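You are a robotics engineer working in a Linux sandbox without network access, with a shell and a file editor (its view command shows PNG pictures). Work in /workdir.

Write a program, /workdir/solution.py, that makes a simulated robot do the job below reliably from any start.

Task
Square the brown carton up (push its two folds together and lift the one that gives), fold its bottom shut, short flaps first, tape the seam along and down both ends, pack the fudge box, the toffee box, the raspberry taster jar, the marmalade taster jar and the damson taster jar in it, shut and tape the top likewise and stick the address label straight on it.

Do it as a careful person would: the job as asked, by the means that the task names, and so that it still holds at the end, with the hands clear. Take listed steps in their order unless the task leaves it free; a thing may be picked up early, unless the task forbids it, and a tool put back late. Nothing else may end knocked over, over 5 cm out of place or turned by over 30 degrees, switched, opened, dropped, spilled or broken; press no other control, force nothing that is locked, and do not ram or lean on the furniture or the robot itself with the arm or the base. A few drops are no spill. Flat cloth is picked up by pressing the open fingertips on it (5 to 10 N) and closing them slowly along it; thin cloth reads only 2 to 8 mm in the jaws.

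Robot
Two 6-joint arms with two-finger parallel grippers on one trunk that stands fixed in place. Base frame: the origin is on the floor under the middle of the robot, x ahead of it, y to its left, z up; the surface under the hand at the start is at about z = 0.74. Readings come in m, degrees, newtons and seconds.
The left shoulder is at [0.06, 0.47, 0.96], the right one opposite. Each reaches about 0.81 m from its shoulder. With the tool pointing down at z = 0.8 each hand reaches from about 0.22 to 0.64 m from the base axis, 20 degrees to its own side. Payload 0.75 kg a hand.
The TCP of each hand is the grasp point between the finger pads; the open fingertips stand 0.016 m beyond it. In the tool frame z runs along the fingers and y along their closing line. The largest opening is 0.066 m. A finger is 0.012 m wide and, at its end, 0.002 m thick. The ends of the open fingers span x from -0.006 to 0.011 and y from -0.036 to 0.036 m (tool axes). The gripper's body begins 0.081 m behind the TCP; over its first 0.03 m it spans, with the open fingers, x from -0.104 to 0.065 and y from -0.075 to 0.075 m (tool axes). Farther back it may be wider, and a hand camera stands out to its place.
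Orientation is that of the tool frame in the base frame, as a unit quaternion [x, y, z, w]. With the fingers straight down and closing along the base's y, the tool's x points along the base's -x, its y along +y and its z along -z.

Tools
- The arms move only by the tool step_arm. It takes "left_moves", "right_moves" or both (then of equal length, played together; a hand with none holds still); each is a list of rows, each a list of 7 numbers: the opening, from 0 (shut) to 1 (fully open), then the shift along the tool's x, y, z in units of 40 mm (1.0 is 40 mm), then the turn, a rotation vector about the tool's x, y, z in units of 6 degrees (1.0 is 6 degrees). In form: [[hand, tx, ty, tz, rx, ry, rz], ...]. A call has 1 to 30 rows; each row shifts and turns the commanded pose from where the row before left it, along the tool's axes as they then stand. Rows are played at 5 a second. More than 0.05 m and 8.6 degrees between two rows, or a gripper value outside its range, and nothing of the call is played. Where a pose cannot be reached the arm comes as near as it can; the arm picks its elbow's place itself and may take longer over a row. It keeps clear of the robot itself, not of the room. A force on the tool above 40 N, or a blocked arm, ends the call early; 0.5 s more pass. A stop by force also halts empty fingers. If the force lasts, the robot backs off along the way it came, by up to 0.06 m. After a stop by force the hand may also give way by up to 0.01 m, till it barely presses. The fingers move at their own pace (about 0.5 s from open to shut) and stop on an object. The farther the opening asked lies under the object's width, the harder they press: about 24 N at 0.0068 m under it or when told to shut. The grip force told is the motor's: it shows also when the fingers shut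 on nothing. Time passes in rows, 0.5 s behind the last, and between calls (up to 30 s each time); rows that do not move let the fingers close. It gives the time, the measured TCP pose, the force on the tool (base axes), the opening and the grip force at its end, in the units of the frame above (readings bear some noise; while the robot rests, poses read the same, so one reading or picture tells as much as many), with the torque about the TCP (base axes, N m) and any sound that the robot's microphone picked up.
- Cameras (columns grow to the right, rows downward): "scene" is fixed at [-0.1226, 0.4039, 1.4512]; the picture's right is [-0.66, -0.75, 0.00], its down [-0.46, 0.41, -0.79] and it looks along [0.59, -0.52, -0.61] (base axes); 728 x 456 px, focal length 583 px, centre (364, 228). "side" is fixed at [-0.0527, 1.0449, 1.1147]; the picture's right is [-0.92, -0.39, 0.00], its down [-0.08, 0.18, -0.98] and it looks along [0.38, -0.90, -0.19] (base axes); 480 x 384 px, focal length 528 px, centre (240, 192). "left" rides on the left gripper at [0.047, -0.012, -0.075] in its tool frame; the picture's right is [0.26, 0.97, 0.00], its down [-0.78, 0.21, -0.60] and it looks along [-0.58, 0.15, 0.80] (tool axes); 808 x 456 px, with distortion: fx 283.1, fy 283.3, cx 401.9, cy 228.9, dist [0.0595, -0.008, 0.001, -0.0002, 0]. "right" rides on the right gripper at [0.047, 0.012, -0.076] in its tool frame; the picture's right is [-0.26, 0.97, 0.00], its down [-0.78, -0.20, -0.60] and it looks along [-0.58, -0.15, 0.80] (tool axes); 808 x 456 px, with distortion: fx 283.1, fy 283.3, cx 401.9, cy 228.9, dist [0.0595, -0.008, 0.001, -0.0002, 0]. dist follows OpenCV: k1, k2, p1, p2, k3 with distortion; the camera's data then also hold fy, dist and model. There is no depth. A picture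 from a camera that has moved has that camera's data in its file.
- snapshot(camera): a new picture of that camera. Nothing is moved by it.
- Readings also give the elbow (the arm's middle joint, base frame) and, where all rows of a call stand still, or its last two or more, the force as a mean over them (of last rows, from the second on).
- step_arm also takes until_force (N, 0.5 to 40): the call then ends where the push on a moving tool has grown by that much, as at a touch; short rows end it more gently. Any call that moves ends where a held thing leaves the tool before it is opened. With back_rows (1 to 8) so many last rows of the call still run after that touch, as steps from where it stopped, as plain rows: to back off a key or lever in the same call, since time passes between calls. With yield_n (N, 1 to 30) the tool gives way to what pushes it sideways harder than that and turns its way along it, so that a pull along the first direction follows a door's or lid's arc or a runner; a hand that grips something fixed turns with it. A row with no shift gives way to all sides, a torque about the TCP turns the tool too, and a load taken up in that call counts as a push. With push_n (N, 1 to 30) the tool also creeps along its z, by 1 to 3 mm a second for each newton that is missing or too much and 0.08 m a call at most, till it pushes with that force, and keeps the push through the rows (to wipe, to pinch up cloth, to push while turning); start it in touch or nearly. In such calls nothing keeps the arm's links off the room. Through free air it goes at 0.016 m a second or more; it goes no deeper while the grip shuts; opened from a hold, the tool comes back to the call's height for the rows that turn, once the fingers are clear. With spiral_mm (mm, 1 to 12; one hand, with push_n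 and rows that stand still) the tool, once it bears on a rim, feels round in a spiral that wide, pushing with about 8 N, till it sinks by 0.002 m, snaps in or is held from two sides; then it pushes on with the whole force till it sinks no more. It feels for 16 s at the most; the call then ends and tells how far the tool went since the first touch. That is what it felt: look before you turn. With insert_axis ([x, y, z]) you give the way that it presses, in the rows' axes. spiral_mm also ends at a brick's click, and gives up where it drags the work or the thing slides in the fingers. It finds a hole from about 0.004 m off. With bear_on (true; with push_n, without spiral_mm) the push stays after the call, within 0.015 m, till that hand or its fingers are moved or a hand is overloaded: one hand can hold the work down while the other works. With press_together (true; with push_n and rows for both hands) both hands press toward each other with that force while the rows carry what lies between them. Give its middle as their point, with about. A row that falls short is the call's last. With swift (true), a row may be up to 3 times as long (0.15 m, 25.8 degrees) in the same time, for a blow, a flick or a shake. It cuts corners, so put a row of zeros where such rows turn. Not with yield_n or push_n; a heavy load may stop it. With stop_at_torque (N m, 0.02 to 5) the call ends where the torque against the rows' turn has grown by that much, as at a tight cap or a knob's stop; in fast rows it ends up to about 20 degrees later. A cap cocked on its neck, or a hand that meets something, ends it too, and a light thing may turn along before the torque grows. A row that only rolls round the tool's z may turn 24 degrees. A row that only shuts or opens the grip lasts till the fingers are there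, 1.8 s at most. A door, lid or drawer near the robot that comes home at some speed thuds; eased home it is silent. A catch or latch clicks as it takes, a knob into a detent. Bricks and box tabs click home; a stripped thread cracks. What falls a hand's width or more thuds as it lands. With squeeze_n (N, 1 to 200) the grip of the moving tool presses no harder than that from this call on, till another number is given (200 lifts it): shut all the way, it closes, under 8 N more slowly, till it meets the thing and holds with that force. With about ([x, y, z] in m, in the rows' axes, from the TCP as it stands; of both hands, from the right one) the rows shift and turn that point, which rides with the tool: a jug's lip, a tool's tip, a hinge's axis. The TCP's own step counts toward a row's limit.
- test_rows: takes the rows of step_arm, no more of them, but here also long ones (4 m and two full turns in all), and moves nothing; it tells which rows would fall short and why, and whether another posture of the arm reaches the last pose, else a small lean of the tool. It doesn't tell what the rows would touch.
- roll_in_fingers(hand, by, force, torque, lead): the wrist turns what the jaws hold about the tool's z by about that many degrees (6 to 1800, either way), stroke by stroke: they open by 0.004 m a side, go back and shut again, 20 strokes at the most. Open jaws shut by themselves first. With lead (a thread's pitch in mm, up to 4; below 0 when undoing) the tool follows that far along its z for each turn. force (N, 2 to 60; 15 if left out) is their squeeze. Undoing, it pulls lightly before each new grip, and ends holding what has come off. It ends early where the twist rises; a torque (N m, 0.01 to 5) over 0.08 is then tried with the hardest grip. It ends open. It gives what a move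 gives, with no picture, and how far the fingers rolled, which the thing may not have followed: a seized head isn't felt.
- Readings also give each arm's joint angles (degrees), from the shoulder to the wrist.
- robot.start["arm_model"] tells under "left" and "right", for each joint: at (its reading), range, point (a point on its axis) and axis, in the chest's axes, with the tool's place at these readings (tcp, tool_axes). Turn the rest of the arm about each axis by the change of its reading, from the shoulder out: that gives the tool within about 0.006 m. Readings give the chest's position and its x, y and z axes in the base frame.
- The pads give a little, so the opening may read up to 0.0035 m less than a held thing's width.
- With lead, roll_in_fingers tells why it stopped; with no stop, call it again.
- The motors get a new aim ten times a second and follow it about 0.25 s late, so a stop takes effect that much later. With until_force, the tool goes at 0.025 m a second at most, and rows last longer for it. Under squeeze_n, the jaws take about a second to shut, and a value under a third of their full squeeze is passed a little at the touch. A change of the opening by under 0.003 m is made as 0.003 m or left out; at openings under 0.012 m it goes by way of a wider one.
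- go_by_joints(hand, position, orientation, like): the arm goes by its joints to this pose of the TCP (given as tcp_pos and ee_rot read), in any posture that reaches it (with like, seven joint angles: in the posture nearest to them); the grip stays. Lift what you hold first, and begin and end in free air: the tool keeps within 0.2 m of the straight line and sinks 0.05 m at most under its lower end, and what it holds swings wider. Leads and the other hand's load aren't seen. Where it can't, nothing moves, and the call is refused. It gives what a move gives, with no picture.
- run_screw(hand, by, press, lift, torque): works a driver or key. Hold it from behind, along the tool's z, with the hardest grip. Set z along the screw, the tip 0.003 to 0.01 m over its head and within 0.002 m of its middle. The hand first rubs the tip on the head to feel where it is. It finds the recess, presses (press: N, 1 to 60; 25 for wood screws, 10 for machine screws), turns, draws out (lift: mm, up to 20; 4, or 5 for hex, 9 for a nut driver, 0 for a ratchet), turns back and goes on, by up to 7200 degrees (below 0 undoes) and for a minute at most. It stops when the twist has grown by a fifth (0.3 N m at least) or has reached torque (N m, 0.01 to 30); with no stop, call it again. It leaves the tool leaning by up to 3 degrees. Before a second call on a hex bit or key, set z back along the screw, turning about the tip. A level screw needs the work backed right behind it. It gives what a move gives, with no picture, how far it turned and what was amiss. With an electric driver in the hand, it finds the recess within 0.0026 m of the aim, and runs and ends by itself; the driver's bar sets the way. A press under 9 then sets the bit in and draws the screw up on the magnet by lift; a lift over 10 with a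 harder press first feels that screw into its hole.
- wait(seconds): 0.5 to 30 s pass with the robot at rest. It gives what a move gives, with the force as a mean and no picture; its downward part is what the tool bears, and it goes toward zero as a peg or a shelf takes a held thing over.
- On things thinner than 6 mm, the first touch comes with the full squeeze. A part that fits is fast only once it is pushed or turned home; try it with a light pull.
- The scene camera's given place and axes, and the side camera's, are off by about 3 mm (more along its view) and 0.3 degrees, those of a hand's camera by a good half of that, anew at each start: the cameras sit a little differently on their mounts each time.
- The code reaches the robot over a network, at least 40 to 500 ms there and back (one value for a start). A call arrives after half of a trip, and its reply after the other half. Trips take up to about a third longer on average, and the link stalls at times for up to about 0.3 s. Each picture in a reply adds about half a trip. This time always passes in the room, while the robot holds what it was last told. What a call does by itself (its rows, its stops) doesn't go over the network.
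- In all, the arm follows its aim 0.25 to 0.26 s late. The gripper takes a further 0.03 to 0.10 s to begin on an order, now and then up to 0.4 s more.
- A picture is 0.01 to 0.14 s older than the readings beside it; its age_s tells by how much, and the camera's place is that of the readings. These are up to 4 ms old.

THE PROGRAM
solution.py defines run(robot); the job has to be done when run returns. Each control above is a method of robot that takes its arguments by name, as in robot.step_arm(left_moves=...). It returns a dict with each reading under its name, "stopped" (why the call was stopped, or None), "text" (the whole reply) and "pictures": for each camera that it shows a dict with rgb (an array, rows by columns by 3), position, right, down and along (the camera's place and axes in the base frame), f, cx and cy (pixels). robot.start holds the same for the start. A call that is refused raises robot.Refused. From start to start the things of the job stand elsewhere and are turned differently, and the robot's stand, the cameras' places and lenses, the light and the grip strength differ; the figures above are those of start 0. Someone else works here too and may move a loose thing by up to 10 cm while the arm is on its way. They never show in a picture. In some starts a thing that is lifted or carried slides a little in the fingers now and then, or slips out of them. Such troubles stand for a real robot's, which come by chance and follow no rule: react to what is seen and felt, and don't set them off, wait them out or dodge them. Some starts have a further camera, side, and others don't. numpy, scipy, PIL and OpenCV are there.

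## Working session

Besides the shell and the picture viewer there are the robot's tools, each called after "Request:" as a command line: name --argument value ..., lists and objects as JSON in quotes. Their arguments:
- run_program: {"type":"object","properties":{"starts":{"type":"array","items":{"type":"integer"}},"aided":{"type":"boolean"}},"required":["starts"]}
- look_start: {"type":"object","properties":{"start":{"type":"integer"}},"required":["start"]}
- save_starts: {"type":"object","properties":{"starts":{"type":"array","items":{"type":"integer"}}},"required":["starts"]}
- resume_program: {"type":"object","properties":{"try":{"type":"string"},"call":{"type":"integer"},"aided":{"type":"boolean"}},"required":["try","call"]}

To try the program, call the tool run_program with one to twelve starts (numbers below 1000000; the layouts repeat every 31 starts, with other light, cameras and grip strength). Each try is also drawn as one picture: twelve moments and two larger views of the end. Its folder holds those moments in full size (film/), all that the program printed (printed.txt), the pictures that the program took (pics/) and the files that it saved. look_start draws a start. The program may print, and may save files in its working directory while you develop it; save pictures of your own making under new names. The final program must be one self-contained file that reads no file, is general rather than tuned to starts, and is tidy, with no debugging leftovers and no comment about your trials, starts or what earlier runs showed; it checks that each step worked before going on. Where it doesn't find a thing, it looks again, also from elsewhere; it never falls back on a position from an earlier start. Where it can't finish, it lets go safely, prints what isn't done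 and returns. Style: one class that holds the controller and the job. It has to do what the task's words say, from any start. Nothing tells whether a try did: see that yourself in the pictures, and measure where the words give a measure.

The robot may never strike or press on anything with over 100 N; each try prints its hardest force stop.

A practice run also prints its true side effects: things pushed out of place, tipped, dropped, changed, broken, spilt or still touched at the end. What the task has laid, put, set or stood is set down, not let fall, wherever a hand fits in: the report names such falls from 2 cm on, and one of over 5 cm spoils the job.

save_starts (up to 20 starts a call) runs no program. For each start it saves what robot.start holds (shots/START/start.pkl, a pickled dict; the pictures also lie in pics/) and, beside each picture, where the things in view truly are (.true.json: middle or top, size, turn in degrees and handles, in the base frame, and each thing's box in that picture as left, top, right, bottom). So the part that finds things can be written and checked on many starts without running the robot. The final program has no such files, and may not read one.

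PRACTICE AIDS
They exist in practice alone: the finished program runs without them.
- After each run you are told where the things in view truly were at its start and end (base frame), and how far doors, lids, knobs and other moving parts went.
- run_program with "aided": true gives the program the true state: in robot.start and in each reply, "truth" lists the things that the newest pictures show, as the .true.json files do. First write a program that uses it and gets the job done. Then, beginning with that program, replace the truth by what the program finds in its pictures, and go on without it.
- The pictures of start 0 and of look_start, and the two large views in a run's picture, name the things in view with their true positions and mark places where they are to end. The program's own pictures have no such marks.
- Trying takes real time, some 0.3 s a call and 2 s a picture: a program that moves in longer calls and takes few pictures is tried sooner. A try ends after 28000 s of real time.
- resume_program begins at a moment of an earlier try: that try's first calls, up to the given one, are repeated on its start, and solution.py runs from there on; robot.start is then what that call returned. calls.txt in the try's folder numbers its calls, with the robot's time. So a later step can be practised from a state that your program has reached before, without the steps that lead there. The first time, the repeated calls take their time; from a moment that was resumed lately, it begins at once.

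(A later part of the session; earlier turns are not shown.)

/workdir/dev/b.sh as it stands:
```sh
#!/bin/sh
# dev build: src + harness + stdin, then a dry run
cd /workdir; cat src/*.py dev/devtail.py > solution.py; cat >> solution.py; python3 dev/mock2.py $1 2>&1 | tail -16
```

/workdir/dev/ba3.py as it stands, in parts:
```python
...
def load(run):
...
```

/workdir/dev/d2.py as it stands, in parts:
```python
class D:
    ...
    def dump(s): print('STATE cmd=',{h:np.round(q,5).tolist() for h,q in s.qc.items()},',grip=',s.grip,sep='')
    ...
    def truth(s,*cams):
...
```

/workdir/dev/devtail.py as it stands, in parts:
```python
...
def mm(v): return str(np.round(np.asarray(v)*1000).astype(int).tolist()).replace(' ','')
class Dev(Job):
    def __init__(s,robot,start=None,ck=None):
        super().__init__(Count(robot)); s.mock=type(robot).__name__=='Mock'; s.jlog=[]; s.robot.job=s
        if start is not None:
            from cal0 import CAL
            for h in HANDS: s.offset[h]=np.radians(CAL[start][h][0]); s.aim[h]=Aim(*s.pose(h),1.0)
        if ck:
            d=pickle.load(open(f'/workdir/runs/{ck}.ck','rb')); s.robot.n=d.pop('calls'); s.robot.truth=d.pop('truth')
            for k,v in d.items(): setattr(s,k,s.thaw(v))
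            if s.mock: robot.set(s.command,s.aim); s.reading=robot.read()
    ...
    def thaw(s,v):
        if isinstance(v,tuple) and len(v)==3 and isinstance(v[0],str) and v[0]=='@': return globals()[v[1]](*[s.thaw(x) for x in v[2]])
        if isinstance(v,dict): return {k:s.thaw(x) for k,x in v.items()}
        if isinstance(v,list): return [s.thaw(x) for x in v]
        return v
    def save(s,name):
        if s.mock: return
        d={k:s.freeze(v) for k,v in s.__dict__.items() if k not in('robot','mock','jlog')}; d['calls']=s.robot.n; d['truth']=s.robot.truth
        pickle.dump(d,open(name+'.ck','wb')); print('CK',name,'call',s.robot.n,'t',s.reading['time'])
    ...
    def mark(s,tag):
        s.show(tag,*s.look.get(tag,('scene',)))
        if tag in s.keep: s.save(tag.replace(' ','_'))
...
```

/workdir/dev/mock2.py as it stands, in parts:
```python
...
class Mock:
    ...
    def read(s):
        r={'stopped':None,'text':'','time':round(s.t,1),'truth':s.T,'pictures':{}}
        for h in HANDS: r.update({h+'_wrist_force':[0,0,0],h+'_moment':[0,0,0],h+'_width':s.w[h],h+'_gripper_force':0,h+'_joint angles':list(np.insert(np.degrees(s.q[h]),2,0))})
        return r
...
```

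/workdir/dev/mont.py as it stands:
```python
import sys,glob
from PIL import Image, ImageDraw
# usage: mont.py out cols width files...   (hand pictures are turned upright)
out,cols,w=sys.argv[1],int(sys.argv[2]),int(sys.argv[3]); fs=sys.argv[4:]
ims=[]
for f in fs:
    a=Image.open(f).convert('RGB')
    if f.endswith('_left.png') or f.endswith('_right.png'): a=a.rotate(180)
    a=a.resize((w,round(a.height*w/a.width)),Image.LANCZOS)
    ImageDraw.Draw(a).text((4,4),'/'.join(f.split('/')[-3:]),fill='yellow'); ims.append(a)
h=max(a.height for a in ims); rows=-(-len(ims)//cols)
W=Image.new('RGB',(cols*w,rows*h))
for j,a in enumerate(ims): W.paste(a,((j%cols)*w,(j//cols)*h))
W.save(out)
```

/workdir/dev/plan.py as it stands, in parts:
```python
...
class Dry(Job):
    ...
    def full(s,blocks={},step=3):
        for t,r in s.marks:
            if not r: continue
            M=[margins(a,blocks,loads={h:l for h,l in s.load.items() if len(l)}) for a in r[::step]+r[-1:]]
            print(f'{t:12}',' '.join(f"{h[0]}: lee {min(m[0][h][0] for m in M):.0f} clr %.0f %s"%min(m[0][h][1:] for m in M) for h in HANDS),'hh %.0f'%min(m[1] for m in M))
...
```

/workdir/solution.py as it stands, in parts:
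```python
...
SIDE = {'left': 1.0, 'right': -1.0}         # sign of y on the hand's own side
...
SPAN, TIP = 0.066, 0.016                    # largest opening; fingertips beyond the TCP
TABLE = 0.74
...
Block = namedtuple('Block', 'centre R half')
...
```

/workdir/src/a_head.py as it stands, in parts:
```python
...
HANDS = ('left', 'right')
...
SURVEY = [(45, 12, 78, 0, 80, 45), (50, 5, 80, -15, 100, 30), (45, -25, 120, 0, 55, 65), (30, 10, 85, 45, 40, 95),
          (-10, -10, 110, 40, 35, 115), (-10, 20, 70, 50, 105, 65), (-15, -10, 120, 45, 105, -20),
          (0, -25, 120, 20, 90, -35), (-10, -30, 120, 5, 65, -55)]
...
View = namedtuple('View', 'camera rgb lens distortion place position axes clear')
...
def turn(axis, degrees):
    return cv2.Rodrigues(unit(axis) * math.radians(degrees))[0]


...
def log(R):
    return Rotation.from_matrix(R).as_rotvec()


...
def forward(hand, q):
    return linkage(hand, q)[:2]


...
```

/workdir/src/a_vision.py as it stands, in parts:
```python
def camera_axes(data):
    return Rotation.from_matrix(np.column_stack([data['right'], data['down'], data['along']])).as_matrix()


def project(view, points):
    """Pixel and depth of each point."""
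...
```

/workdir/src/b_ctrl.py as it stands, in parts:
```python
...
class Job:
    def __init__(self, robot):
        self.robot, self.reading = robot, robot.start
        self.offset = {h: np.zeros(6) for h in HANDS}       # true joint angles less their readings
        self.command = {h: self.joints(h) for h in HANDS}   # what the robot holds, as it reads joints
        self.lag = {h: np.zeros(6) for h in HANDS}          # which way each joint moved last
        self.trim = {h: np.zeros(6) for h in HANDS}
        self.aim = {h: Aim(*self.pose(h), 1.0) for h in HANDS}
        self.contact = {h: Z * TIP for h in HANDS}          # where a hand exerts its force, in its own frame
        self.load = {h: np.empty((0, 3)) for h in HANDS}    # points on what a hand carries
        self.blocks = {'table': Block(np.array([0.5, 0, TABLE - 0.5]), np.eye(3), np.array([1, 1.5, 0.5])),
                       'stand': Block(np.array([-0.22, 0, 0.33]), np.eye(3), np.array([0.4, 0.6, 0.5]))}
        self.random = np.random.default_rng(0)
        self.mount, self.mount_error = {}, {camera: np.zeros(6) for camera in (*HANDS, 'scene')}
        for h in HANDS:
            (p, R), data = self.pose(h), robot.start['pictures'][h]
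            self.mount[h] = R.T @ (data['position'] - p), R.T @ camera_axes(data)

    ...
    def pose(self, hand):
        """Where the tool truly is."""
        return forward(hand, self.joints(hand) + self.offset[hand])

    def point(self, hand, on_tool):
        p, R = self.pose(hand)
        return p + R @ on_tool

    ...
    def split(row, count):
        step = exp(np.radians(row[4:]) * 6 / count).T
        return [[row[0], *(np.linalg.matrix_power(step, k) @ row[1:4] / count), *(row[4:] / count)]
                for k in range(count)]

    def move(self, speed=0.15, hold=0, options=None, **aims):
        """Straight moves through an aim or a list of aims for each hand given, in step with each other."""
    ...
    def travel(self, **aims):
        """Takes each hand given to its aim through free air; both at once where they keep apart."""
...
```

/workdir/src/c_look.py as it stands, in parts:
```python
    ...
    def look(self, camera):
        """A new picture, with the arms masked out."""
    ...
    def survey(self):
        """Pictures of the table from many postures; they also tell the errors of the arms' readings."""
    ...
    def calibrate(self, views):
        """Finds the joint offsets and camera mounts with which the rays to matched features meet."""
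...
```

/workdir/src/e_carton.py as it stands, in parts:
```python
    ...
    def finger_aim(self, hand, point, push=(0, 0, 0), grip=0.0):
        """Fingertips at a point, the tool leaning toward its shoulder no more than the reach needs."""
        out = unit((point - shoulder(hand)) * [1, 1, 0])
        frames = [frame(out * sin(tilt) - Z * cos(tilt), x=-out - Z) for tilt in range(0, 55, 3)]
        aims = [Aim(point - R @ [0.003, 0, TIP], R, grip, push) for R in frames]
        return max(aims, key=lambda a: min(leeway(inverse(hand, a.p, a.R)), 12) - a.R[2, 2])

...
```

```bash
cd /workdir; cp /tmp/y.py dev/square_exp.py; for r in 022 023; do echo == $r; sed -n '/^def run(robot)/,$p' runs/${r}_start0/solution.py; done; echo == 060;  sed -n '/^def run(robot)/,$p' runs/060_start0/solution.py; cat dev/view.py; python3 -c "
import pickle;d=pickle.load(open('shots/0/start.pkl','rb'));print(d.keys());print(d['arm_model']['left']); print({k:v for k,v in d['pictures']['left'].items() if k!='rgb'})"
```

```text
== 022
def run(robot):
    j=Dev(robot,0); j.work=np.array([0.37,0.0,TABLE])
    carry(j,'left','damson',(0.345,0.172),(0.30,0.44)); carry(j,'left','raspberry',(0.332,0.106),(0.37,0.44)); carry(j,'left','marmalade',(0.483,0.091),(0.44,0.44))
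    j.slide_flat(np.array([0.42,-0.14,TABLE]),0,np.array([0.37,-0.07,TABLE]))
    c=j.show('slid','scene')['brown carton']['centre']; j.save('flat')
    hinge=c[1]-0.105
    if j.mock: hinge=-0.1
    a,b=j.fold_aims(hinge,2,0); a,b=shifted(a,Y*0.012-Z*0.001),shifted(b,-Y*0.012)
    j.travel(left=shifted(a,Z*0.04),right=shifted(b,Z*0.04)); j.move(0.05,left=a,right=b); j.show('down')
    j.move(0.03,left=shifted(a,-Y*0.014),right=shifted(b,Y*0.014)); j.show('touch')
    a,b=j.fold_aims(hinge,2,17); j.move(left=a,right=b,hold=1); j.show('push','scene')
    F=lambda t:np.interp(t,[2,15,50,90],[17,15,10,7])
    for s,e in ((2,12),(12,84),(84,132)):
        j.bend(hinge,s,e,F); j.show(e,'scene')
    j.save('bent')
    j.bend(hinge,132,90,lambda t:np.interp(t,[90,132],[2,6])); j.show('back','scene')
    a,b=j.fold_aims(hinge,80,0); j.move(0.05,left=shifted(a,Y*0.02+Z*0.004),right=shifted(b,-Y*0.02)); j.show('free','scene'); j.save('tube')
    c=np.array([0.377,-0.001,0.818]); j.blocks['carton']=Block(c,np.eye(3),np.array([0.127,0.115,0.08]))
    j.move(left=shifted(j.aim['left'],Y*0.04+Z*0.03),right=shifted(j.aim['right'],-Y*0.04))
    j.travel(**j.clamp_aims(c,0,25,0.035)); j.move(0.05,**j.clamp_aims(c,0,25,0.0)); j.move(hold=1,**j.clamp_aims(c,0,25,0,8)); j.show('clamp','scene')
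    up=np.array([0.37,0,0.915]); A=[j.clamp_aims(up,0,0,0,8)]+[j.clamp_aims(up,p,0,0,8) for p in (30,60,90)]
    j.move(0.08,**A[0]); j.show('up','scene')
    j.move(0.1,**{h:[a[h] for a in A[1:]] for h in HANDS}); j.show('turned','scene')
    c=np.array([0.37,0,TABLE+FLAP+DEPTH/2]); j.move(0.05,hold=1,**j.clamp_aims(c,90,0,0,8)); j.show('down','scene')
    j.move(**j.clamp_aims(c,90,0,0,0)); j.move(0.05,**j.clamp_aims(c,90,0,0.04,0)); T=j.show('free','scene','side'); j.save('stood')
    j.blocks['carton']=Block(c,np.eye(3),np.array([0.08,0.11,0.127]))
    rim=TABLE+FLAP+DEPTH
    def fa(h,a,r=0.05,lean=None):
        s=SIDE[h]; lean=np.interp(a,[0,90,130],[50,25,0]); R=frame([0,-s*sin(lean),-cos(lean)],x=-X)
        p=np.array([0.37,s*(LENGTH/2-r*sin(a)+0.005*cos(a)),rim-0.004+r*cos(a)+0.005*sin(a)])
        return Aim(p-R@[0.003,0,TIP],R,0.0)
    j.travel(**{h:fa(h,-25) for h in HANDS})
    for a0,a1 in ((-25,45),(45,90),(90,105)):
        j.move(0.05,**{h:[fa(h,a) for a in np.linspace(a0,a1,5)[1:]] for h in HANDS}); j.show(a1,'scene')
    j.save('short')
    j.move(0.05,**{h:[fa(h,a) for a in (90,70,50,30,10)] for h in HANDS}); j.show('rel','scene','side')
== 023
def run(robot):
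    j=Dev(robot,ck='022_start0/bent'); hinge=-0.104
    robot=j.robot; robot.wait(seconds=12)
    j.bend(hinge,132,90,lambda t:np.interp(t,[90,132],[2,6]))
    a,b=j.fold_aims(hinge,74,0); j.move(0.05,left=shifted(a,Y*0.02+Z*0.004),right=shifted(b,-Y*0.02)); T=j.show('free','scene'); j.save('tube')
    c=np.array(T['brown carton']['centre']); th=T['brown carton left wall']['now']; c=np.array([c[0],c[1]-0.075*cos(th),0.824])
    if j.mock: c=np.array([0.37,0,0.824])
    j.blocks['carton']=Block(c,np.eye(3),np.array([0.127,0.115,0.08]))
    j.move(left=shifted(j.aim['left'],Y*0.04+Z*0.03),right=shifted(j.aim['right'],-Y*0.04))
    j.travel(**j.clamp_aims(c+Z*0.02,90,0,0.035)); j.move(0.05,**j.clamp_aims(c,90,0,0.03)); j.move(0.05,**j.clamp_aims(c,90,0,0.0)); j.show('touch','scene'); j.move(hold=1,**j.clamp_aims(c,90,0,0,10)); j.show('clamp','scene')
    up=np.array([0.37,0,0.92]); A=[j.clamp_aims(up,p,0,0,10) for p in (90,120,150,180)]
    j.move(0.08,**A[0]); j.show('up','scene')
    j.move(0.1,**{h:[a[h] for a in A[1:]] for h in HANDS}); j.show('turned','scene')
    c=np.array([0.37,0,TABLE+FLAP+DEPTH/2]); j.move(0.05,hold=1,**j.clamp_aims(c,180,0,0,10)); j.show('down','scene')
    j.move(**j.clamp_aims(c,180,0,0,0)); j.move(0.05,**j.clamp_aims(c,180,0,0.04,0)); T=j.show('free','scene','side'); j.save('stood')
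    j.blocks['carton']=Block(c,np.eye(3),np.array([0.08,0.11,0.127]))
    j.travel(**{h:fa(h,-25) for h in HANDS})
    for a0,a1 in ((-25,45),(45,90),(90,105)):
        j.move(0.05,**{h:[fa(h,a) for a in np.linspace(a0,a1,5)[1:]] for h in HANDS}); j.show(a1,'scene')
    j.save('short')
    j.move(0.05,**{h:[fa(h,a) for a in (90,70,50,30,10)] for h in HANDS}); j.show('rel','scene','side')
== 060
def run(robot):
    j=Dev(robot,ck='059_start0/gun_back'); j.blocks['feeder']=Block(np.array([0.65,0.07,0.777]),np.eye(3),np.array([0.075,0.055,0.04]))
    j.blocks['gun']=Block(np.array([0.442,-0.445,0.769]),turn(Z,10),np.array([0.153,0.063,0.029]))
    j.travel(right=view_aim(j,'right',[0.78,-0.22,0.86],0.2,[1,0.1,-0.6])); j.snap('right')
    j.travel(right=view_aim(j,'right',[0.58,0.07,0.82],0.22,[0.25,1,-0.45])); j.snap('right')
    def pinch(grip,t=30,back=0,up=0):
        R=frame([cos(t),0,-sin(t)],x=Y); return Aim(np.array([0.59-back,0.07,0.815+up])-R@[0.003,0,TIP],R,grip)
    print('DBG',np.degrees(inverse('left',*pinch(0)[:2])))
    j.travel(left=pinch(0.5,back=0.04,up=0.01)); j.settle('left'); j.move(0.05,left=pinch(0.5)); j.settle('left'); j.show('at','right','left'); j.save('at')
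    j.grip('left',0); j.show('shut','right')
    for b,u in ((0.01,0.01),(0.03,0.03),(0.06,0.06),(0.09,0.1)):
        j.move(0.04,left=pinch(0,back=b,up=u)); j.show('lift','right','scene'); print(j.robot.truth['address label'],j.robot.sounds)
    j.snap('left'); j.save('lifted')
def view_aim(j,h,target,dist,look):
    look=unit(look); cam=np.array([0.047,-0.012*SIDE[h],-0.075]); al=np.array([-0.58,0.15*SIDE[h],0.80]); best=None
    al=turn(Y,-22)@al
    for roll in range(0,360,15):
        R=turn(look,roll)@frame(look,x=X+0.01*Y)@frame(al,x=X).T; a=Aim(np.array(target)-look*dist-R@cam,R,1.0); q=inverse(h,a.p,a.R); v=leeway(q)
        if v>0: v=min(v,j.clearance(h,q)*1000)
        if best is None or v>best[0]: best=(v,a)
    print('DBG view',h,best[0]); return best[1]
dict_keys(['stopped', 'text', 'time', 'left_tcp_pos', 'left_ee_rot', 'left_wrist_force', 'left_moment', 'left_width', 'left_gripper_force', 'left_joint angles', 'left_elbow', 'right_tcp_pos', 'right_ee_rot', 'right_wrist_force', 'right_moment', 'right_width', 'right_gripper_force', 'right_joint angles', 'right_elbow', 'chest position', 'chest axes', 'pictures', 'arm_model'])
{'at': [52.67, 19.78, 0.0, 69.52, 0.07, 91.59, 52.34], 'range': [[-175.0, 175.0], [-104.0, 70.0], [0.0, 0.0], [2.0, 178.0], [-175.0, 175.0], [-105.0, 126.0], [-175.0, 175.0]], 'point': [[0.06, 0.47, -0.0481], [0.06, 0.47, 0.0], [0.06, 0.47, 0.0], [0.1555, 0.3447, 0.2622], [0.2768, 0.1857, 0.2646], [0.3375, 0.1062, 0.2658], [0.3364, 0.1074, 0.1611]], 'axis': [[0.0, 0.0, -1.0], [0.7951, 0.6065, 0.0], [0.0, 0.0, 0.0], [0.7951, 0.6065, 0.0], [-0.6064, 0.7951, -0.0122], [0.7951, 0.6064, -0.0011], [0.0103, -0.0116, 0.9999]], 'slides': [False, False, False, False, False, False, False], 'tcp': [0.3355, 0.1085, 0.0661], 'tool_axes': [[-0.9999, 0.0049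, 0.0096], [0.005, 0.9999, 0.0116], [-0.0095, 0.0116, -0.9999]]}
{'position': array([0.2894, 0.0956, 1.1014]), 'right': array([-0.2501,  0.9682,  0.0125]), 'down': array([0.7825, 0.1944, 0.5916]), 'along': array([ 0.5703,  0.1577, -0.8061]), 'f': 283.1, 'cx': 401.9, 'cy': 228.9, 'fy': 283.3, 'dist': array([ 0.0595, -0.008 ,  0.001 , -0.0002,  0.    ]), 'model': 'radial', 'age_s': 0.042}
```

```bash
cd /workdir; python3 - <<'E'
import pickle,numpy as np,json,glob
np.set_printoptions(suppress=True,precision=4,linewidth=200)
for i in range(0,31,3):
    d=pickle.load(open(f'shots/{i}/start.pkl','rb')); print(i,d['chest position'],d['chest axes'][0],list(d['pictures']),d['pictures']['scene']['position'],round(d['pictures']['scene']['f']),d['arm_model']['left']['point'][1],d['arm_model']['right']['point'][1],d['left_tcp_pos'],d['right_tcp_pos'])
E
cat start0/pics/000_scene.true.json | head -c 2500; ls start0/pics
```

```text
0 [-0.0001, 0.0, 0.9599] [1.0, -0.0004, 0.0] ['scene', 'right', 'left', 'side'] [-0.1226  0.4039  1.4512] 583 [0.06, 0.47, 0.0] [0.06, -0.47, 0.0] [0.3356, 0.1084, 1.026] [0.3673, -0.1992, 1.0228]
3 [-0.0001, 0.0, 0.9599] [1.0, -0.0004, 0.0] ['scene', 'right', 'left', 'side'] [0.017  0.7014 1.7779] 467 [0.06, 0.47, 0.0] [0.06, -0.47, 0.0] [0.3366, 0.705, 1.0467] [0.3077, -0.1745, 1.0799]
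6 [0.0001, 0.0, 0.9599] [1.0, 0.0, 0.0] ['scene', 'right', 'left', 'side'] [-0.0595  0.7108  2.208 ] 626 [0.06, 0.47, 0.0] [0.06, -0.47, 0.0] [0.3466, 0.0648, 1.0323] [0.4165, -0.338, 1.0167]
9 [0.0002, -0.0002, 0.96] [1.0, -0.0004, 0.0] ['scene', 'right', 'left', 'side'] [ 0.2498 -0.6158  1.6444] 599 [0.06, 0.47, 0.0] [0.06, -0.47, 0.0] [0.3822, 0.2434, 1.0345] [0.2747, -0.0888, 1.0753]
12 [0.0, -0.0001, 0.96] [1.0, -0.0004, 0.0] ['scene', 'right', 'left', 'side'] [-0.3596  0.6968  2.2333] 626 [0.06, 0.47, 0.0] [0.06, -0.47, 0.0] [0.343, 0.2383, 1.0578] [0.345, -0.0731, 1.011]
15 [0.0, 0.0, 0.96] [1.0, -0.0004, 0.0] ['scene', 'right', 'left', 'side'] [0.9286 0.3461 1.5087] 529 [0.06, 0.47, 0.0] [0.06, -0.47, 0.0] [0.3179, 0.1538, 1.0243] [0.3759, -0.18, 0.9973]
18 [0.0001, -0.0001, 0.9601] [1.0, -0.0004, 0.0] ['scene', 'right', 'left', 'side'] [0.3538 0.6463 1.4677] 568 [0.06, 0.47, 0.0] [0.06, -0.47, 0.0] [0.3326, 0.1169, 1.0308] [0.3721, -0.1886, 1.0042]
21 [-0.0, -0.0001, 0.96] [1.0, -0.0004, 0.0] ['scene', 'right', 'left', 'side'] [0.9485 0.4882 1.9265] 626 [0.06, 0.47, 0.0] [0.06, -0.47, 0.0] [0.3623, 0.2076, 1.0342] [0.3809, -0.1687, 0.9882]
24 [0.0002, -0.0, 0.9599] [1.0, 0.0, 0.0] ['scene', 'right', 'left', 'side'] [ 0.1199 -0.7202  1.4228] 624 [0.06, 0.47, 0.0] [0.06, -0.47, 0.0] [0.3305, 0.1218, 1.008] [0.3205, -0.1483, 1.0191]
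27 [-0.0, -0.0001, 0.9599] [1.0, -0.0004, 0.0] ['scene', 'right', 'left', 'side'] [ 0.2124 -0.7498  1.5975] 537 [0.06, 0.47, 0.0] [0.06, -0.47, 0.0] [0.2766, 0.0831, 1.0559] [0.361, -0.2095, 1.0198]
30 [-0.0, 0.0, 0.96] [1.0, -0.0004, 0.0] ['scene', 'right', 'left', 'side'] [ 0.7331 -0.6647  1.5224] 449 [0.06, 0.47, 0.0] [0.06, -0.47, 0.0] [0.3884, 0.1494, 0.9489] [0.3754, -0.1821, 1.0147]
000_left.json
000_left.png
000_right.json
000_right.png
000_scene.json
000_scene.png
000_side.json
000_side.pngcat: start0/pics/000_scene.true.json: No such file or directory
```

View /workdir/start0/pics/000_scene.png

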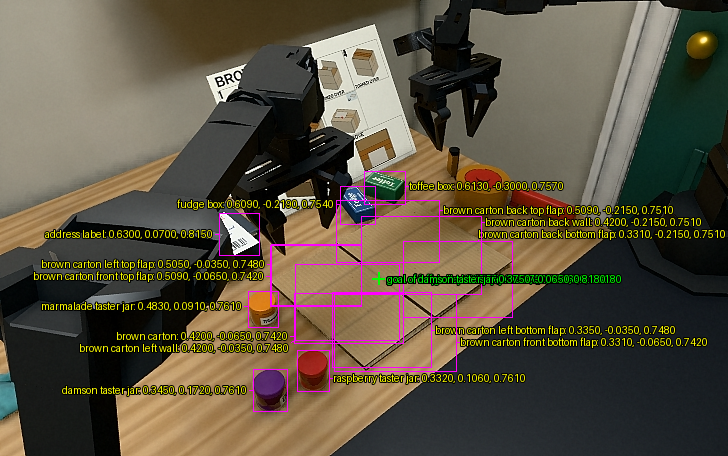

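```bash
cd /workdir; python3 - <<'E'
import re
s=open('dev/devtail.py').read()
s=s.replace("    look={}\n","    cams={}\n").replace("s.look.get(tag","s.cams.get(tag")
s=s.replace("for k,v in d.items(): setattr(s,k,s.thaw(v))","d.pop('look',None)\n            for k,v in d.items(): setattr(s,k,s.thaw(v))")
open('dev/devtail.py','w').write(s)
s=open('src/b_ctrl.py').read()
s=s.replace("""            (p, R), data = self.pose(h), robot.start['pictures'][h]
""","""            p, R = forward(h, np.radians(np.delete(robot.start['arm_model'][h]['at'], 2)))
            data = robot.start['pictures'][h]
""")
open('src/b_ctrl.py','w').write(s)
E
cat > /tmp/t.py <<'E'
import pickle,numpy as np,glob,json
exec(open('/workdir/src/a_head.py').read()); exec(open('/workdir/src/a_vision.py').read())
np.set_printoptions(suppress=True,precision=2,linewidth=200)
M={h:[] for h in HANDS}
for i in range(31):
    d=pickle.load(open(f'shots/{i}/start.pkl','rb'))
    for h in HANDS:
        p,R=forward(h,np.radians(np.delete(d['arm_model'][h]['at'],2))); c=d['pictures'][h]
        M[h].append(np.r_[R.T@(c['position']-p)*1000,np.degrees(log(R.T@camera_axes(c))),c['f'],c['cx'],c['cy']])
for h in HANDS: print(np.mean(M[h],0),np.std(M[h],0))
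for q in SURVEY:
    print(forward('left',np.radians(q))[0].round(3),forward('left',np.radians(q))[1][:,2])
E
python3 /tmp/t.py; python3 -c "
import json;print(json.load(open('/workdir/shots/0/pics/'+__import__('os').listdir('/workdir/shots/0/pics')[0].split('.')[0]+'.true.json')))" | head -c 1500
```

```text
[ 47.27 -12.33 -75.11 -31.19 -24.    72.41 283.1  401.9  228.9 ] [0.26 0.3  0.13 0.06 0.04 0.05 0.   0.   0.  ]
[ 47.56  12.16 -75.87 -25.7  -33.42 100.85 283.1  401.9  228.9 ] [0.23 0.24 0.14 0.06 0.05 0.06 0.   0.   0.  ]
[0.38 0.15 1.04] [ 0.12 -0.12 -0.98]
[0.34 0.22 1.09] [ 0.14  0.23 -0.96]
[0.29 0.24 1.06] [ 0.35 -0.35 -0.87]
[0.49 0.11 1.11] [ 0.4  -0.76 -0.52]
[0.51 0.47 1.1 ] [ 0.78 -0.24 -0.57]
[0.49 0.4  1.1 ] [-0.13 -0.77 -0.62]
[0.28 0.39 1.05] [-0.28 -0.78 -0.55]
[0.27 0.4  1.04] [-0.08 -0.34 -0.94]
[0.34 0.5  1.07] [ 0.43 -0.   -0.9 ]
{'time_s': 0.0, 'things': [{'name': 'brown carton', 'centre': [0.42, -0.065, 0.742], 'size': [0.21, 0.101, 0.004], 'yaw': -90.0, 'tilt': 0, 'foot_top_z': [0.74, 0.743], 'box': [294, 293, 403, 343]}, {'name': 'fudge box', 'centre': [0.609, -0.219, 0.754], 'size': [0.085, 0.042, 0.028], 'yaw': -16.0, 'tilt': 0, 'foot_top_z': [0.74, 0.768], 'box': [340, 186, 375, 224]}, {'name': 'brown carton inside', 'top': [0.375, -0.065, 0.818], 'size': [0.198, 0.138], 'yaw': -90.0}, {'name': 'toffee box', 'centre': [0.613, -0.3, 0.757], 'size': [0.075, 0.045, 0.034], 'yaw': 19.0, 'tilt': 0, 'foot_top_z': [0.74, 0.774], 'box': [364, 171, 405, 204]}, {'name': 'raspberry taster jar', 'centre': [0.332, 0.106, 0.761], 'size': [0.044, 0.044, 0.042], 'yaw': 81.0, 'tilt': 0, 'foot_top_z': [0.74, 0.782], 'box': [297, 350, 329, 391]}, {'name': 'marmalade taster jar', 'centre': [0.483, 0.091, 0.761], 'size': [0.044, 0.044, 0.042], 'yaw': -70.0,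 'tilt': 0, 'foot_top_z': [0.74, 0.782], 'box': [248, 291, 278, 327]}, {'name': 'damson taster jar', 'centre': [0.345, 0.172, 0.761], 'size': [0.044, 0.044, 0.042], 'yaw': -23.0, 'tilt': 0, 'foot_top_z': [0.74, 0.782], 'box': [253, 369, 287, 411]}, {'name': 'address label', 'centre': [0.63, 0.07, 0.815], 'size': [0.076, 0.114, 0.0], 'yaw': -90.0, 'tilt': 0, 'foot_top_z': [0.814, 0.816], 'box': [219, 213, 259, 255]}, {'name': 'brown carton back bottom flap', 'centre': [0.331, -0.215, 0.751], 'handles': [[0.301, -0.249, 0.751]], 'moves': 'turns', 'axis': [0.0, -1.0
```

```bash
cd /workdir; cat >> dev/devtail.py <<'E'
    def keep_views(s,name,views):
        if not s.mock: pickle.dump(dict(views=[tuple(v) for v in views],truth=dict(s.robot.truth),offset=s.offset,mount=s.mount,mount_error=s.mount_error),open(name+'.views','wb'))
E
sh dev/b.sh <<'E'
def run(robot):
    import time
    j=Dev(robot)
    j.blocks['clutter']=Block(np.array([0.5,0,0.78]),np.eye(3),np.array([0.25,0.6,0.08])); j.blocks['leaflet']=Block(np.array([0.85,0,0.9]),np.eye(3),np.array([0.15,0.7,0.2]))
    views=j.survey(); t=time.process_time(); j.keep_views('raw',views)
    if j.mock: return
    views=j.calibrate(views); j.keep_views('survey',views)
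    print('t',j.reading['time'],'cpu',round(time.process_time()-t,1),*[np.degrees(j.offset[h]).round(1) for h in HANDS],*[mm(j.mount_error[h][:3]) for h in (*HANDS,'scene')])
    del j.blocks['clutter']; j.save('surveyed')
    c=j.robot.truth['brown carton']; u=turn(Z,c['yaw']+90); centre=np.r_[c['centre'][:2],TABLE]-u@Y*0.075
    spots=lambda z,f:{h:j.finger_aim(h,centre+u@Y*SIDE[h]*0.12+Z*z,-Z*f) for h in HANDS}
    j.travel(**spots(0.09,0)); j.move(0.08,**spots(0.025,0)); j.move(0.03,**spots(0.008,0)); j.move(hold=2,**spots(0.008,7))
    print('touch',*[round((j.point(h,np.array([[x,0,TIP] for x in (-0.004,0.01)]).T if 0 else np.array([0.003,0,TIP]))[2]-TABLE)*1000,1) for h in HANDS],*[round(math.degrees(math.acos(-j.pose(h)[1][2,2]))) for h in HANDS])
    j.move(**spots(0.008,0)); j.move(**spots(0.09,0))
E
```

```text
mock ok 30 s
```

Request:
run_program --starts '[0,12,15]' --aided true

```text
start 0: the program ran to its end; ended at 54 s after 43 calls; force stops 0; side effects: none; picture: runs/062_start0/film.png
truly, at the start (base frame, m): brown carton middle [0.42, -0.065, 0.742], turned -90.0 degrees; fudge box middle [0.609, -0.219, 0.754], turned -16.0 degrees; brown carton inside top [0.375, -0.065, 0.818], turned -90.0 degrees; toffee box middle [0.613, -0.3, 0.757], turned 19.0 degrees; raspberry taster jar middle [0.332, 0.106, 0.761], turned 81.0 degrees; marmalade taster jar middle [0.483, 0.091, 0.761], turned -70.0 degrees; damson taster jar middle [0.345, 0.172, 0.761], turned -23.0 degrees; address label middle [0.63, 0.07, 0.815], turned -90.0 degrees; brown carton back bottom flap middle [0.331, -0.215, 0.751], turned to 0.0 degrees (shut 90.0, open 0.0); brown carton back wall middle [0.42, -0.215, 0.751], turned to 178.0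 degrees (shut 90.0, open 0.0); brown carton left bottom flap middle [0.335, -0.035, 0.748], turned to 0.0 degrees (shut 90.0, open 0.0); brown carton back top flap middle [0.509, -0.215, 0.751], turned to 0.0 degrees (shut 90.0, open 0.0); brown carton front bottom flap middle [0.331, -0.065, 0.742], turned to 0.0 degrees (shut 90.0, open 0.0); brown carton left wall middle [0.42, -0.035, 0.748], turned to 2.0 degrees (shut 90.0, open 0.0); brown carton front top flap middle [0.509, -0.065, 0.742], turned to 0.0 degrees (shut 90.0, open 0.0); brown carton left top flap middle [0.505, -0.035, 0.748], turned to 0.0 degrees (shut 90.0, open 0.0)
truly, at the end (base frame, m): brown carton middle [0.421, -0.066, 0.742], turned -90.0 degrees; fudge box middle [0.609, -0.219, 0.754], turned -16.0 degrees; brown carton inside top [0.377, -0.066, 0.818], turned -90.0 degrees; toffee box middle [0.613, -0.3, 0.757], turned 19.0 degrees; raspberry taster jar middle [0.332, 0.106, 0.761], turned 81.0 degrees; marmalade taster jar middle [0.483, 0.091, 0.761], turned -70.0 degrees; damson taster jar middle [0.345, 0.172, 0.761], turned -23.0 degrees; address label middle [0.63, 0.07, 0.815], turned -90.0 degrees; brown carton left wall middle [0.422, -0.036, 0.748], turned to 2.0 degrees (shut 90.0, open 0.0); brown carton back wall middle [0.421, -0.216, 0.751], turned to 178.0 degrees (shut 90.0, open 0.0); brown carton left bottom flap middle [0.337, -0.036, 0.748], turned to 0.0 degrees (shut 90.0, open 0.0); brown carton left top flap middle [0.507, -0.036, 0.748], turned to 0.0 degrees (shut 90.0, open 0.0); brown carton back top flap middle [0.51, -0.217, 0.751], turned to 0.0 degrees (shut 90.0, open 0.0); brown carton back bottom flap middle [0.332, -0.216, 0.751], turned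 to 0.0 degrees (shut 90.0, open 0.0); brown carton front bottom flap middle [0.333, -0.066, 0.742], turned to 0.0 degrees (shut 90.0, open 0.0); red tape gun middle [0.429, -0.451, 0.769], turned 10.0 degrees
truly, parts that move: brown carton back bottom flap turns from 90 (shut) to 0 (open) degrees: 0 at the start, 0 to 0 on the way, 0 at the end; brown carton back wall turns from 90 (shut) to 0 (open) degrees: 178 at the start, 178 to 178 on the way, 178 at the end; brown carton left bottom flap turns from 90 (shut) to 0 (open) degrees: 0 at the start, 0 to 0 on the way, 0 at the end; brown carton back top flap turns from 90 (shut) to 0 (open) degrees: 0 at the start, 0 to 0 on the way, 0 at the end; brown carton front bottom flap turns from 90 (shut) to 0 (open) degrees: 0 at the start, 0 to 0 on the way, 0 at the end; brown carton left wall turns from 90 (shut) to 0 (open) degrees: 2 at the start, 2 to 2 on the way, 2 at the end; brown carton front top flap turns from 90 (shut) to 0 (open) degrees: 0 at the start, 0 to 0 on the way, 0 at the end; brown carton left top flap turns from 90 (shut) to 0 (open) degrees: 0 at the start, 0 to 0 on the way, 0 at the end
t 34.9 cpu 5.9 [ 0.1  0.1  0.1  0.5 -1.5  4.2] [-1.6 -0.  -0.3  3.2  1.8  0.1] [1,0,4] [0,-1,1] [1,4,-3]
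CK surveyed call 37 t 34.9
touch 13.3 10.8 18 0

start 12: the program ran to its end; ended at 50 s after 43 calls; force stops 0; side effects: none; picture: runs/062_start12/film.png
truly, at the start (base frame, m): brown carton middle [0.397, -0.005, 0.742], turned -110.0 degrees; fudge box middle [0.601, 0.08, 0.754], turned 148.0 degrees; brown carton inside top [0.355, 0.01, 0.818], turned -110.0 degrees; toffee box middle [0.627, -0.117, 0.757], turned -12.0 degrees; raspberry taster jar middle [0.353, 0.182, 0.761], turned -82.0 degrees; marmalade taster jar middle [0.439, 0.186, 0.761], turned -58.0 degrees; damson taster jar middle [0.461, 0.32, 0.761], turned -158.0 degrees; address label middle [0.614, 0.208, 0.815], turned -90.0 degrees; brown carton back wall middle [0.346, -0.146, 0.751], turned to 178.0 degrees (shut 90.0, open 0.0); brown carton back bottom flap middle [0.262, -0.116, 0.751], turned to 0.0 degrees (shut 90.0, open 0.0); brown carton left wall middle [0.407, 0.023, 0.748], turned to 2.0 degrees (shut 90.0, open 0.0); brown carton front bottom flap middle [0.313, 0.025, 0.742], turned to 0.0 degrees (shut 90.0, open 0.0); brown carton right bottom flap middle [0.256, -0.146, 0.744], turned to -0.0 degrees (shut 90.0, open 0.0); brown carton back top flap middle [0.429, -0.176, 0.751], turned to 0.0 degrees (shut 90.0, open 0.0); brown carton left bottom flap middle [0.327, 0.052, 0.748], turned to 0.0 degrees (shut 90.0, open 0.0); brown carton front top flap middle [0.48, -0.035, 0.742], turned to 0.0 degrees (shut 90.0, open 0.0)
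truly, at the end (base frame, m): brown carton middle [0.397, -0.005, 0.742], turned -110.0 degrees; fudge box middle [0.601, 0.08, 0.754], turned 148.0 degrees; brown carton inside top [0.355, 0.01, 0.818], turned -110.0 degrees; toffee box middle [0.627, -0.117, 0.757], turned -12.0 degrees; raspberry taster jar middle [0.353, 0.182, 0.761], turned -82.0 degrees; marmalade taster jar middle [0.439, 0.186, 0.761], turned -58.0 degrees; damson taster jar middle [0.461, 0.32, 0.761], turned -158.0 degrees; address label middle [0.614, 0.208, 0.815], turned -90.0 degrees; brown carton left wall middle [0.408, 0.023, 0.748], turned to 2.0 degrees (shut 90.0, open 0.0); brown carton back wall middle [0.346, -0.146, 0.751], turned to 178.0 degrees (shut 90.0, open 0.0); brown carton left top flap middle [0.487, -0.006, 0.748], turned to 0.0 degrees (shut 90.0, open 0.0); brown carton left bottom flap middle [0.328, 0.052, 0.748], turned to 0.0 degrees (shut 90.0, open 0.0); brown carton back top flap middle [0.429, -0.177, 0.751], turned to 0.0 degrees (shut 90.0, open 0.0); brown carton right bottom flap middle [0.256, -0.145, 0.744], turned to -0.0 degrees (shut 90.0, open 0.0); brown carton front top flap middle [0.481, -0.036, 0.742], turned to 0.0 degrees (shut 90.0, open 0.0); brown carton back bottom flap middle [0.262, -0.116, 0.751], turned to 0.0 degrees (shut 90.0, open 0.0)
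truly, parts that move: brown carton back wall turns from 90 (shut) to 0 (open) degrees: 178 at the start, 178 to 178 on the way, 178 at the end; brown carton back bottom flap turns from 90 (shut) to 0 (open) degrees: 0 at the start, 0 to 0 on the way, 0 at the end; brown carton left wall turns from 90 (shut) to 0 (open) degrees: 2 at the start, 2 to 2 on the way, 2 at the end; brown carton front bottom flap turns from 90 (shut) to 0 (open) degrees: 0 at the start, 0 to 0 on the way, 0 at the end; brown carton right bottom flap turns from 90 (shut) to 0 (open) degrees: -0 at the start, -0 to -0 on the way, -0 at the end; brown carton back top flap turns from 90 (shut) to 0 (open) degrees: 0 at the start, 0 to 0 on the way, 0 at the end; brown carton left bottom flap turns from 90 (shut) to 0 (open) degrees: 0 at the start, 0 to 0 on the way, 0 at the end; brown carton front top flap turns from 90 (shut) to 0 (open) degrees: 0 at the start, 0 to 0 on the way, 0 at the end
t 31.6 cpu 7.1 [ 0.6  0.1  0.2 -1.3  0.  -0.5] [ 0.4  0.1  0.3 -1.4  0.4 -0.8] [1,1,0] [-1,2,2] [-6,2,2]
CK surveyed call 37 t 31.6
touch 8.3 11.1 3 0

start 15: the program ran to its end; ended at 51 s after 43 calls; force stops 0; side effects: none; picture: runs/062_start15/film.png
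truly, at the start (base frame, m): brown carton middle [0.432, -0.073, 0.742], turned -84.0 degrees; fudge box middle [0.538, 0.124, 0.754], turned -76.0 degrees; brown carton inside top [0.388, -0.078, 0.818], turned -84.0 degrees; toffee box middle [0.627, -0.275, 0.757], turned 49.0 degrees; raspberry taster jar middle [0.381, 0.077, 0.761], turned -105.0 degrees; marmalade taster jar middle [0.457, 0.1, 0.761], turned -93.0 degrees; damson taster jar middle [0.37, 0.194, 0.761], turned 147.0 degrees; address label middle [0.641, 0.116, 0.815], turned -98.0 degrees; brown carton back bottom flap middle [0.361, -0.232, 0.751], turned to 0.0 degrees (shut 90.0, open 0.0); brown carton back wall middle [0.449, -0.222, 0.751], turned to 178.0 degrees (shut 90.0, open 0.0); brown carton right bottom flap middle [0.368, -0.262, 0.744], turned to -0.0 degrees (shut 90.0, open 0.0); brown carton front bottom flap middle [0.344, -0.083, 0.742], turned to 0.0 degrees (shut 90.0, open 0.0); brown carton left bottom flap middle [0.344, -0.053, 0.748], turned to 0.0 degrees (shut 90.0, open 0.0); brown carton left wall middle [0.429, -0.043, 0.748], turned to 2.0 degrees (shut 90.0, open 0.0); brown carton back top flap middle [0.537, -0.212, 0.751], turned to 0.0 degrees (shut 90.0, open 0.0); brown carton front top flap middle [0.52, -0.063, 0.742], turned to 0.0 degrees (shut 90.0, open 0.0)
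truly, at the end (base frame, m): brown carton middle [0.432, -0.073, 0.742], turned -83.0 degrees; fudge box middle [0.538, 0.124, 0.754], turned -76.0 degrees; brown carton inside top [0.388, -0.078, 0.818], turned -83.0 degrees; toffee box middle [0.627, -0.275, 0.757], turned 49.0 degrees; raspberry taster jar middle [0.381, 0.077, 0.761], turned -105.0 degrees; marmalade taster jar middle [0.457, 0.1, 0.761], turned -93.0 degrees; damson taster jar middle [0.37, 0.194, 0.761], turned 147.0 degrees; address label middle [0.641, 0.116, 0.815], turned -98.0 degrees; brown carton left wall middle [0.428, -0.043, 0.748], turned to 2.0 degrees (shut 90.0, open 0.0); brown carton back wall middle [0.449, -0.222, 0.751], turned to 178.0 degrees (shut 90.0, open 0.0); brown carton left bottom flap middle [0.344, -0.053, 0.748], turned to 0.0 degrees (shut 90.0, open 0.0); brown carton right bottom flap middle [0.369, -0.262, 0.744], turned to -0.0 degrees (shut 90.0, open 0.0); brown carton left top flap middle [0.513, -0.033, 0.748], turned to 0.0 degrees (shut 90.0, open 0.0); brown carton back bottom flap middle [0.361, -0.232, 0.751], turned to 0.0 degrees (shut 90.0, open 0.0); brown carton front bottom flap middle [0.344, -0.084, 0.742], turned to 0.0 degrees (shut 90.0, open 0.0); brown carton back top flap middle [0.538, -0.212, 0.751], turned to 0.0 degrees (shut 90.0, open 0.0)
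truly, parts that move: brown carton back bottom flap turns from 90 (shut) to 0 (open) degrees: 0 at the start, 0 to 0 on the way, 0 at the end; brown carton back wall turns from 90 (shut) to 0 (open) degrees: 178 at the start, 178 to 178 on the way, 178 at the end; brown carton right bottom flap turns from 90 (shut) to 0 (open) degrees: -0 at the start, -0 to -0 on the way, -0 at the end; brown carton front bottom flap turns from 90 (shut) to 0 (open) degrees: 0 at the start, 0 to 0 on the way, 0 at the end; brown carton left bottom flap turns from 90 (shut) to 0 (open) degrees: 0 at the start, 0 to 0 on the way, 0 at the end; brown carton left wall turns from 90 (shut) to 0 (open) degrees: 2 at the start, 2 to 2 on the way, 2 at the end; brown carton back top flap turns from 90 (shut) to 0 (open) degrees: 0 at the start, 0 to 0 on the way, 0 at the end; brown carton front top flap turns from 90 (shut) to 0 (open) degrees: 0 at the start, 0 to 0 on the way, 0 at the end
t 31.7 cpu 6.9 [-0.8 -0.   0.1  1.6 -1.   0.2] [ 0.3  0.3 -0.1 -0.6 -1.5  2.2] [1,2,2] [0,0,0] [0,-1,0]
CK surveyed call 37 t 31.7
touch 9.4 11.1 21 0
```

```bash
cd /workdir; ls runs/062_start12/pics | grep png | tr '\n' ' '; python3 dev/mont.py pics/a.png 4 400 $(ls runs/062_start12/pics/*.png | tail -19)
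```

```text
000_left.png 000_right.png 000_scene.png 000_side.png 003_left.png 004_right.png 007_left.png 009_right.png 012_left.png 013_right.png 017_left.png 018_right.png 021_left.png 022_right.png 026_left.png 027_right.png 031_left.png 032_right.png 035_left.png 036_right.png 040_left.png 041_right.png 042_scene.png 
```

View /workdir/pics/a.png

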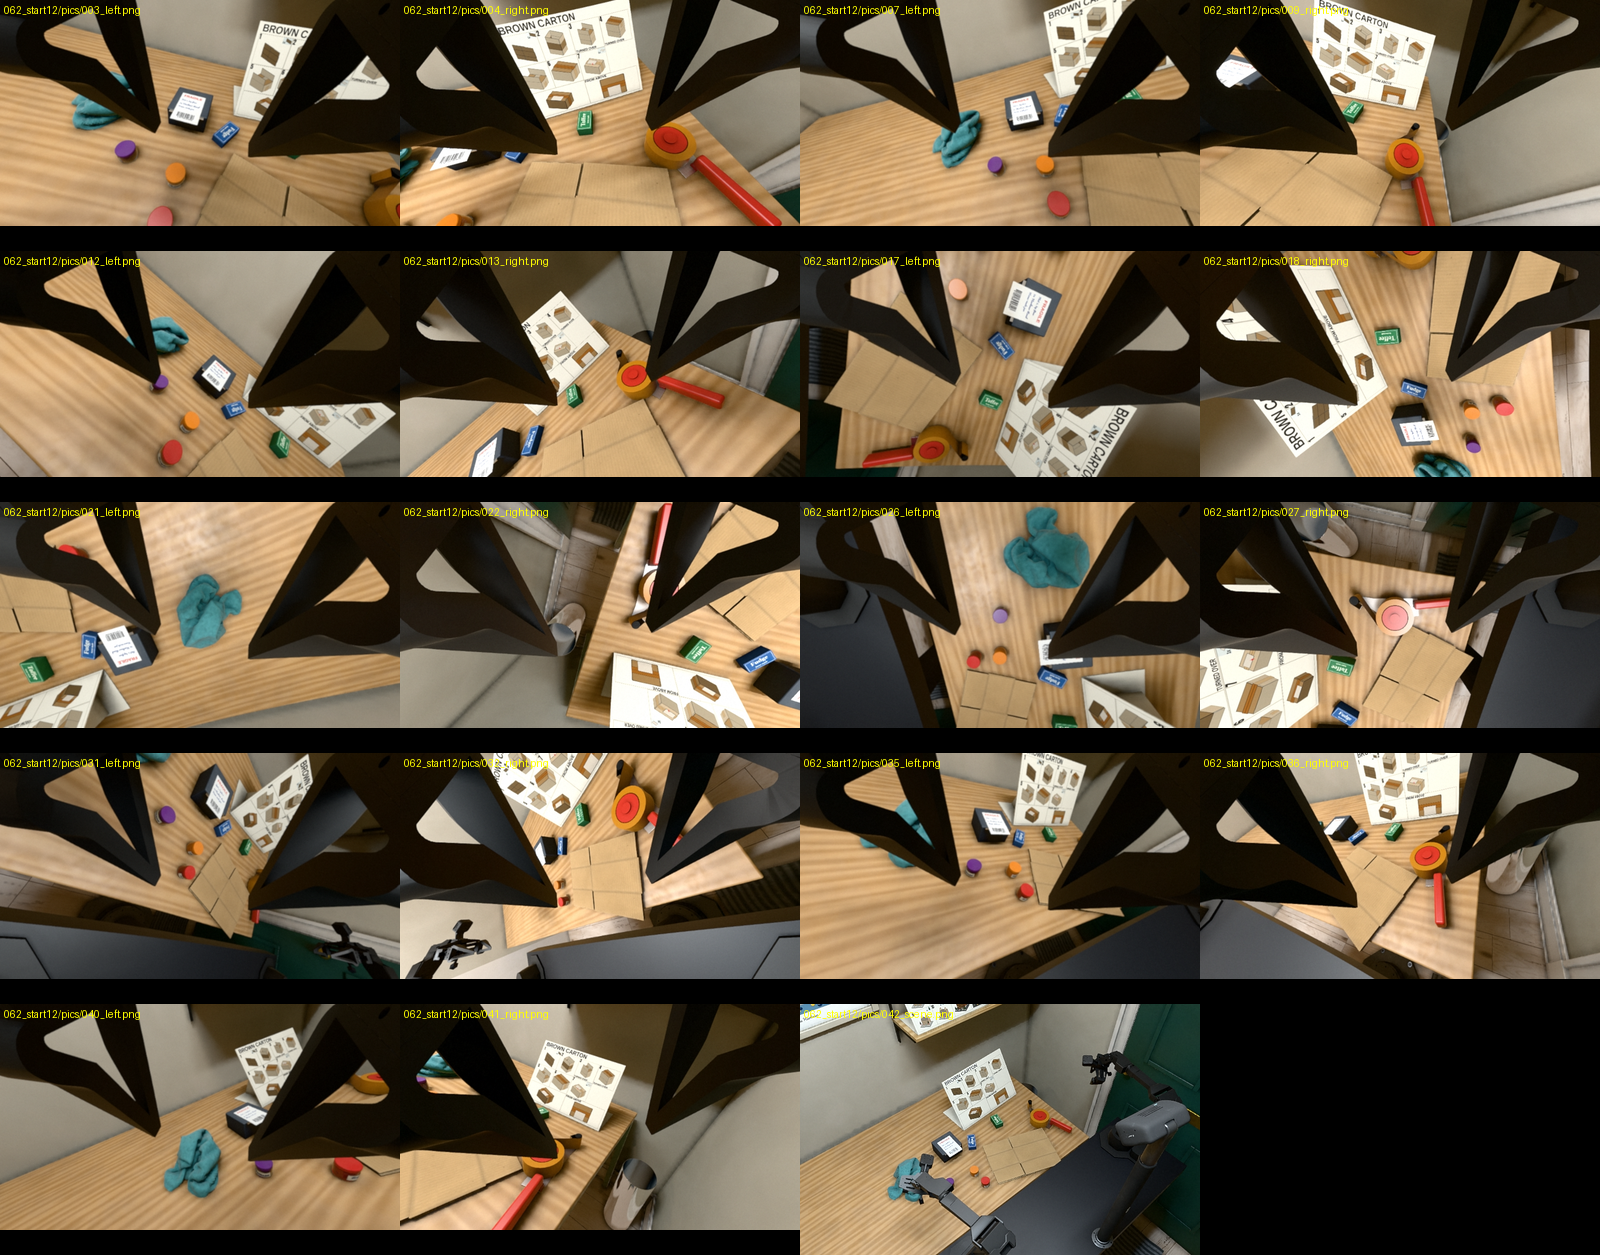

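```bash
cd /workdir; cat > dev/pv.py <<'E'
"""offline perception helpers"""
import pickle,glob,json,time,sys
exec(open('/workdir/src/a_head.py').read()); exec(open('/workdir/src/a_vision.py').read())
np.set_printoptions(suppress=True,precision=3,linewidth=200)
def load(f):
    d=pickle.load(open(f,'rb')); return [View(*v) for v in d['views']],d['truth']
def ortho(v,x,y,z,pitch):
    xs,ys=np.arange(x[1],x[0],-pitch),np.arange(y[1],y[0],-pitch); P=np.stack([*np.meshgrid(xs,ys,indexing='ij'),np.full((len(xs),len(ys)),z)],-1)
    px,d=project(v,P); px=px.astype(np.float32); return cv2.remap(v.rgb,px,None,cv2.INTER_LINEAR),(cv2.remap(v.clear,px,None,cv2.INTER_NEAREST)>0)&(d>0.02)
def save(img,f='/workdir/pics/a.png'): cv2.imwrite(f,img[...,::-1])
E
cat > /tmp/t.py <<'E'
exec(open('/workdir/dev/pv.py').read())
import warnings; warnings.simplefilter('ignore')
out=[]
for s in (0,12,15):
    V,T=load(f'runs/062_start{s}/survey.views'); row=[]
    for z in (0.745,0.79):
        O=[ortho(v,(0.15,0.85),(-0.65,0.65),z,0.0018) for v in V]
        S=np.array([np.where(m[...,None],i,np.nan) for i,m in O],np.float32); row.append(np.nan_to_num(np.nanmedian(S,0)).astype(np.uint8))
    out.append(np.hstack(row))
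save(np.vstack(out))
E
python3 /tmp/t.py
```

```text
(no output)
```

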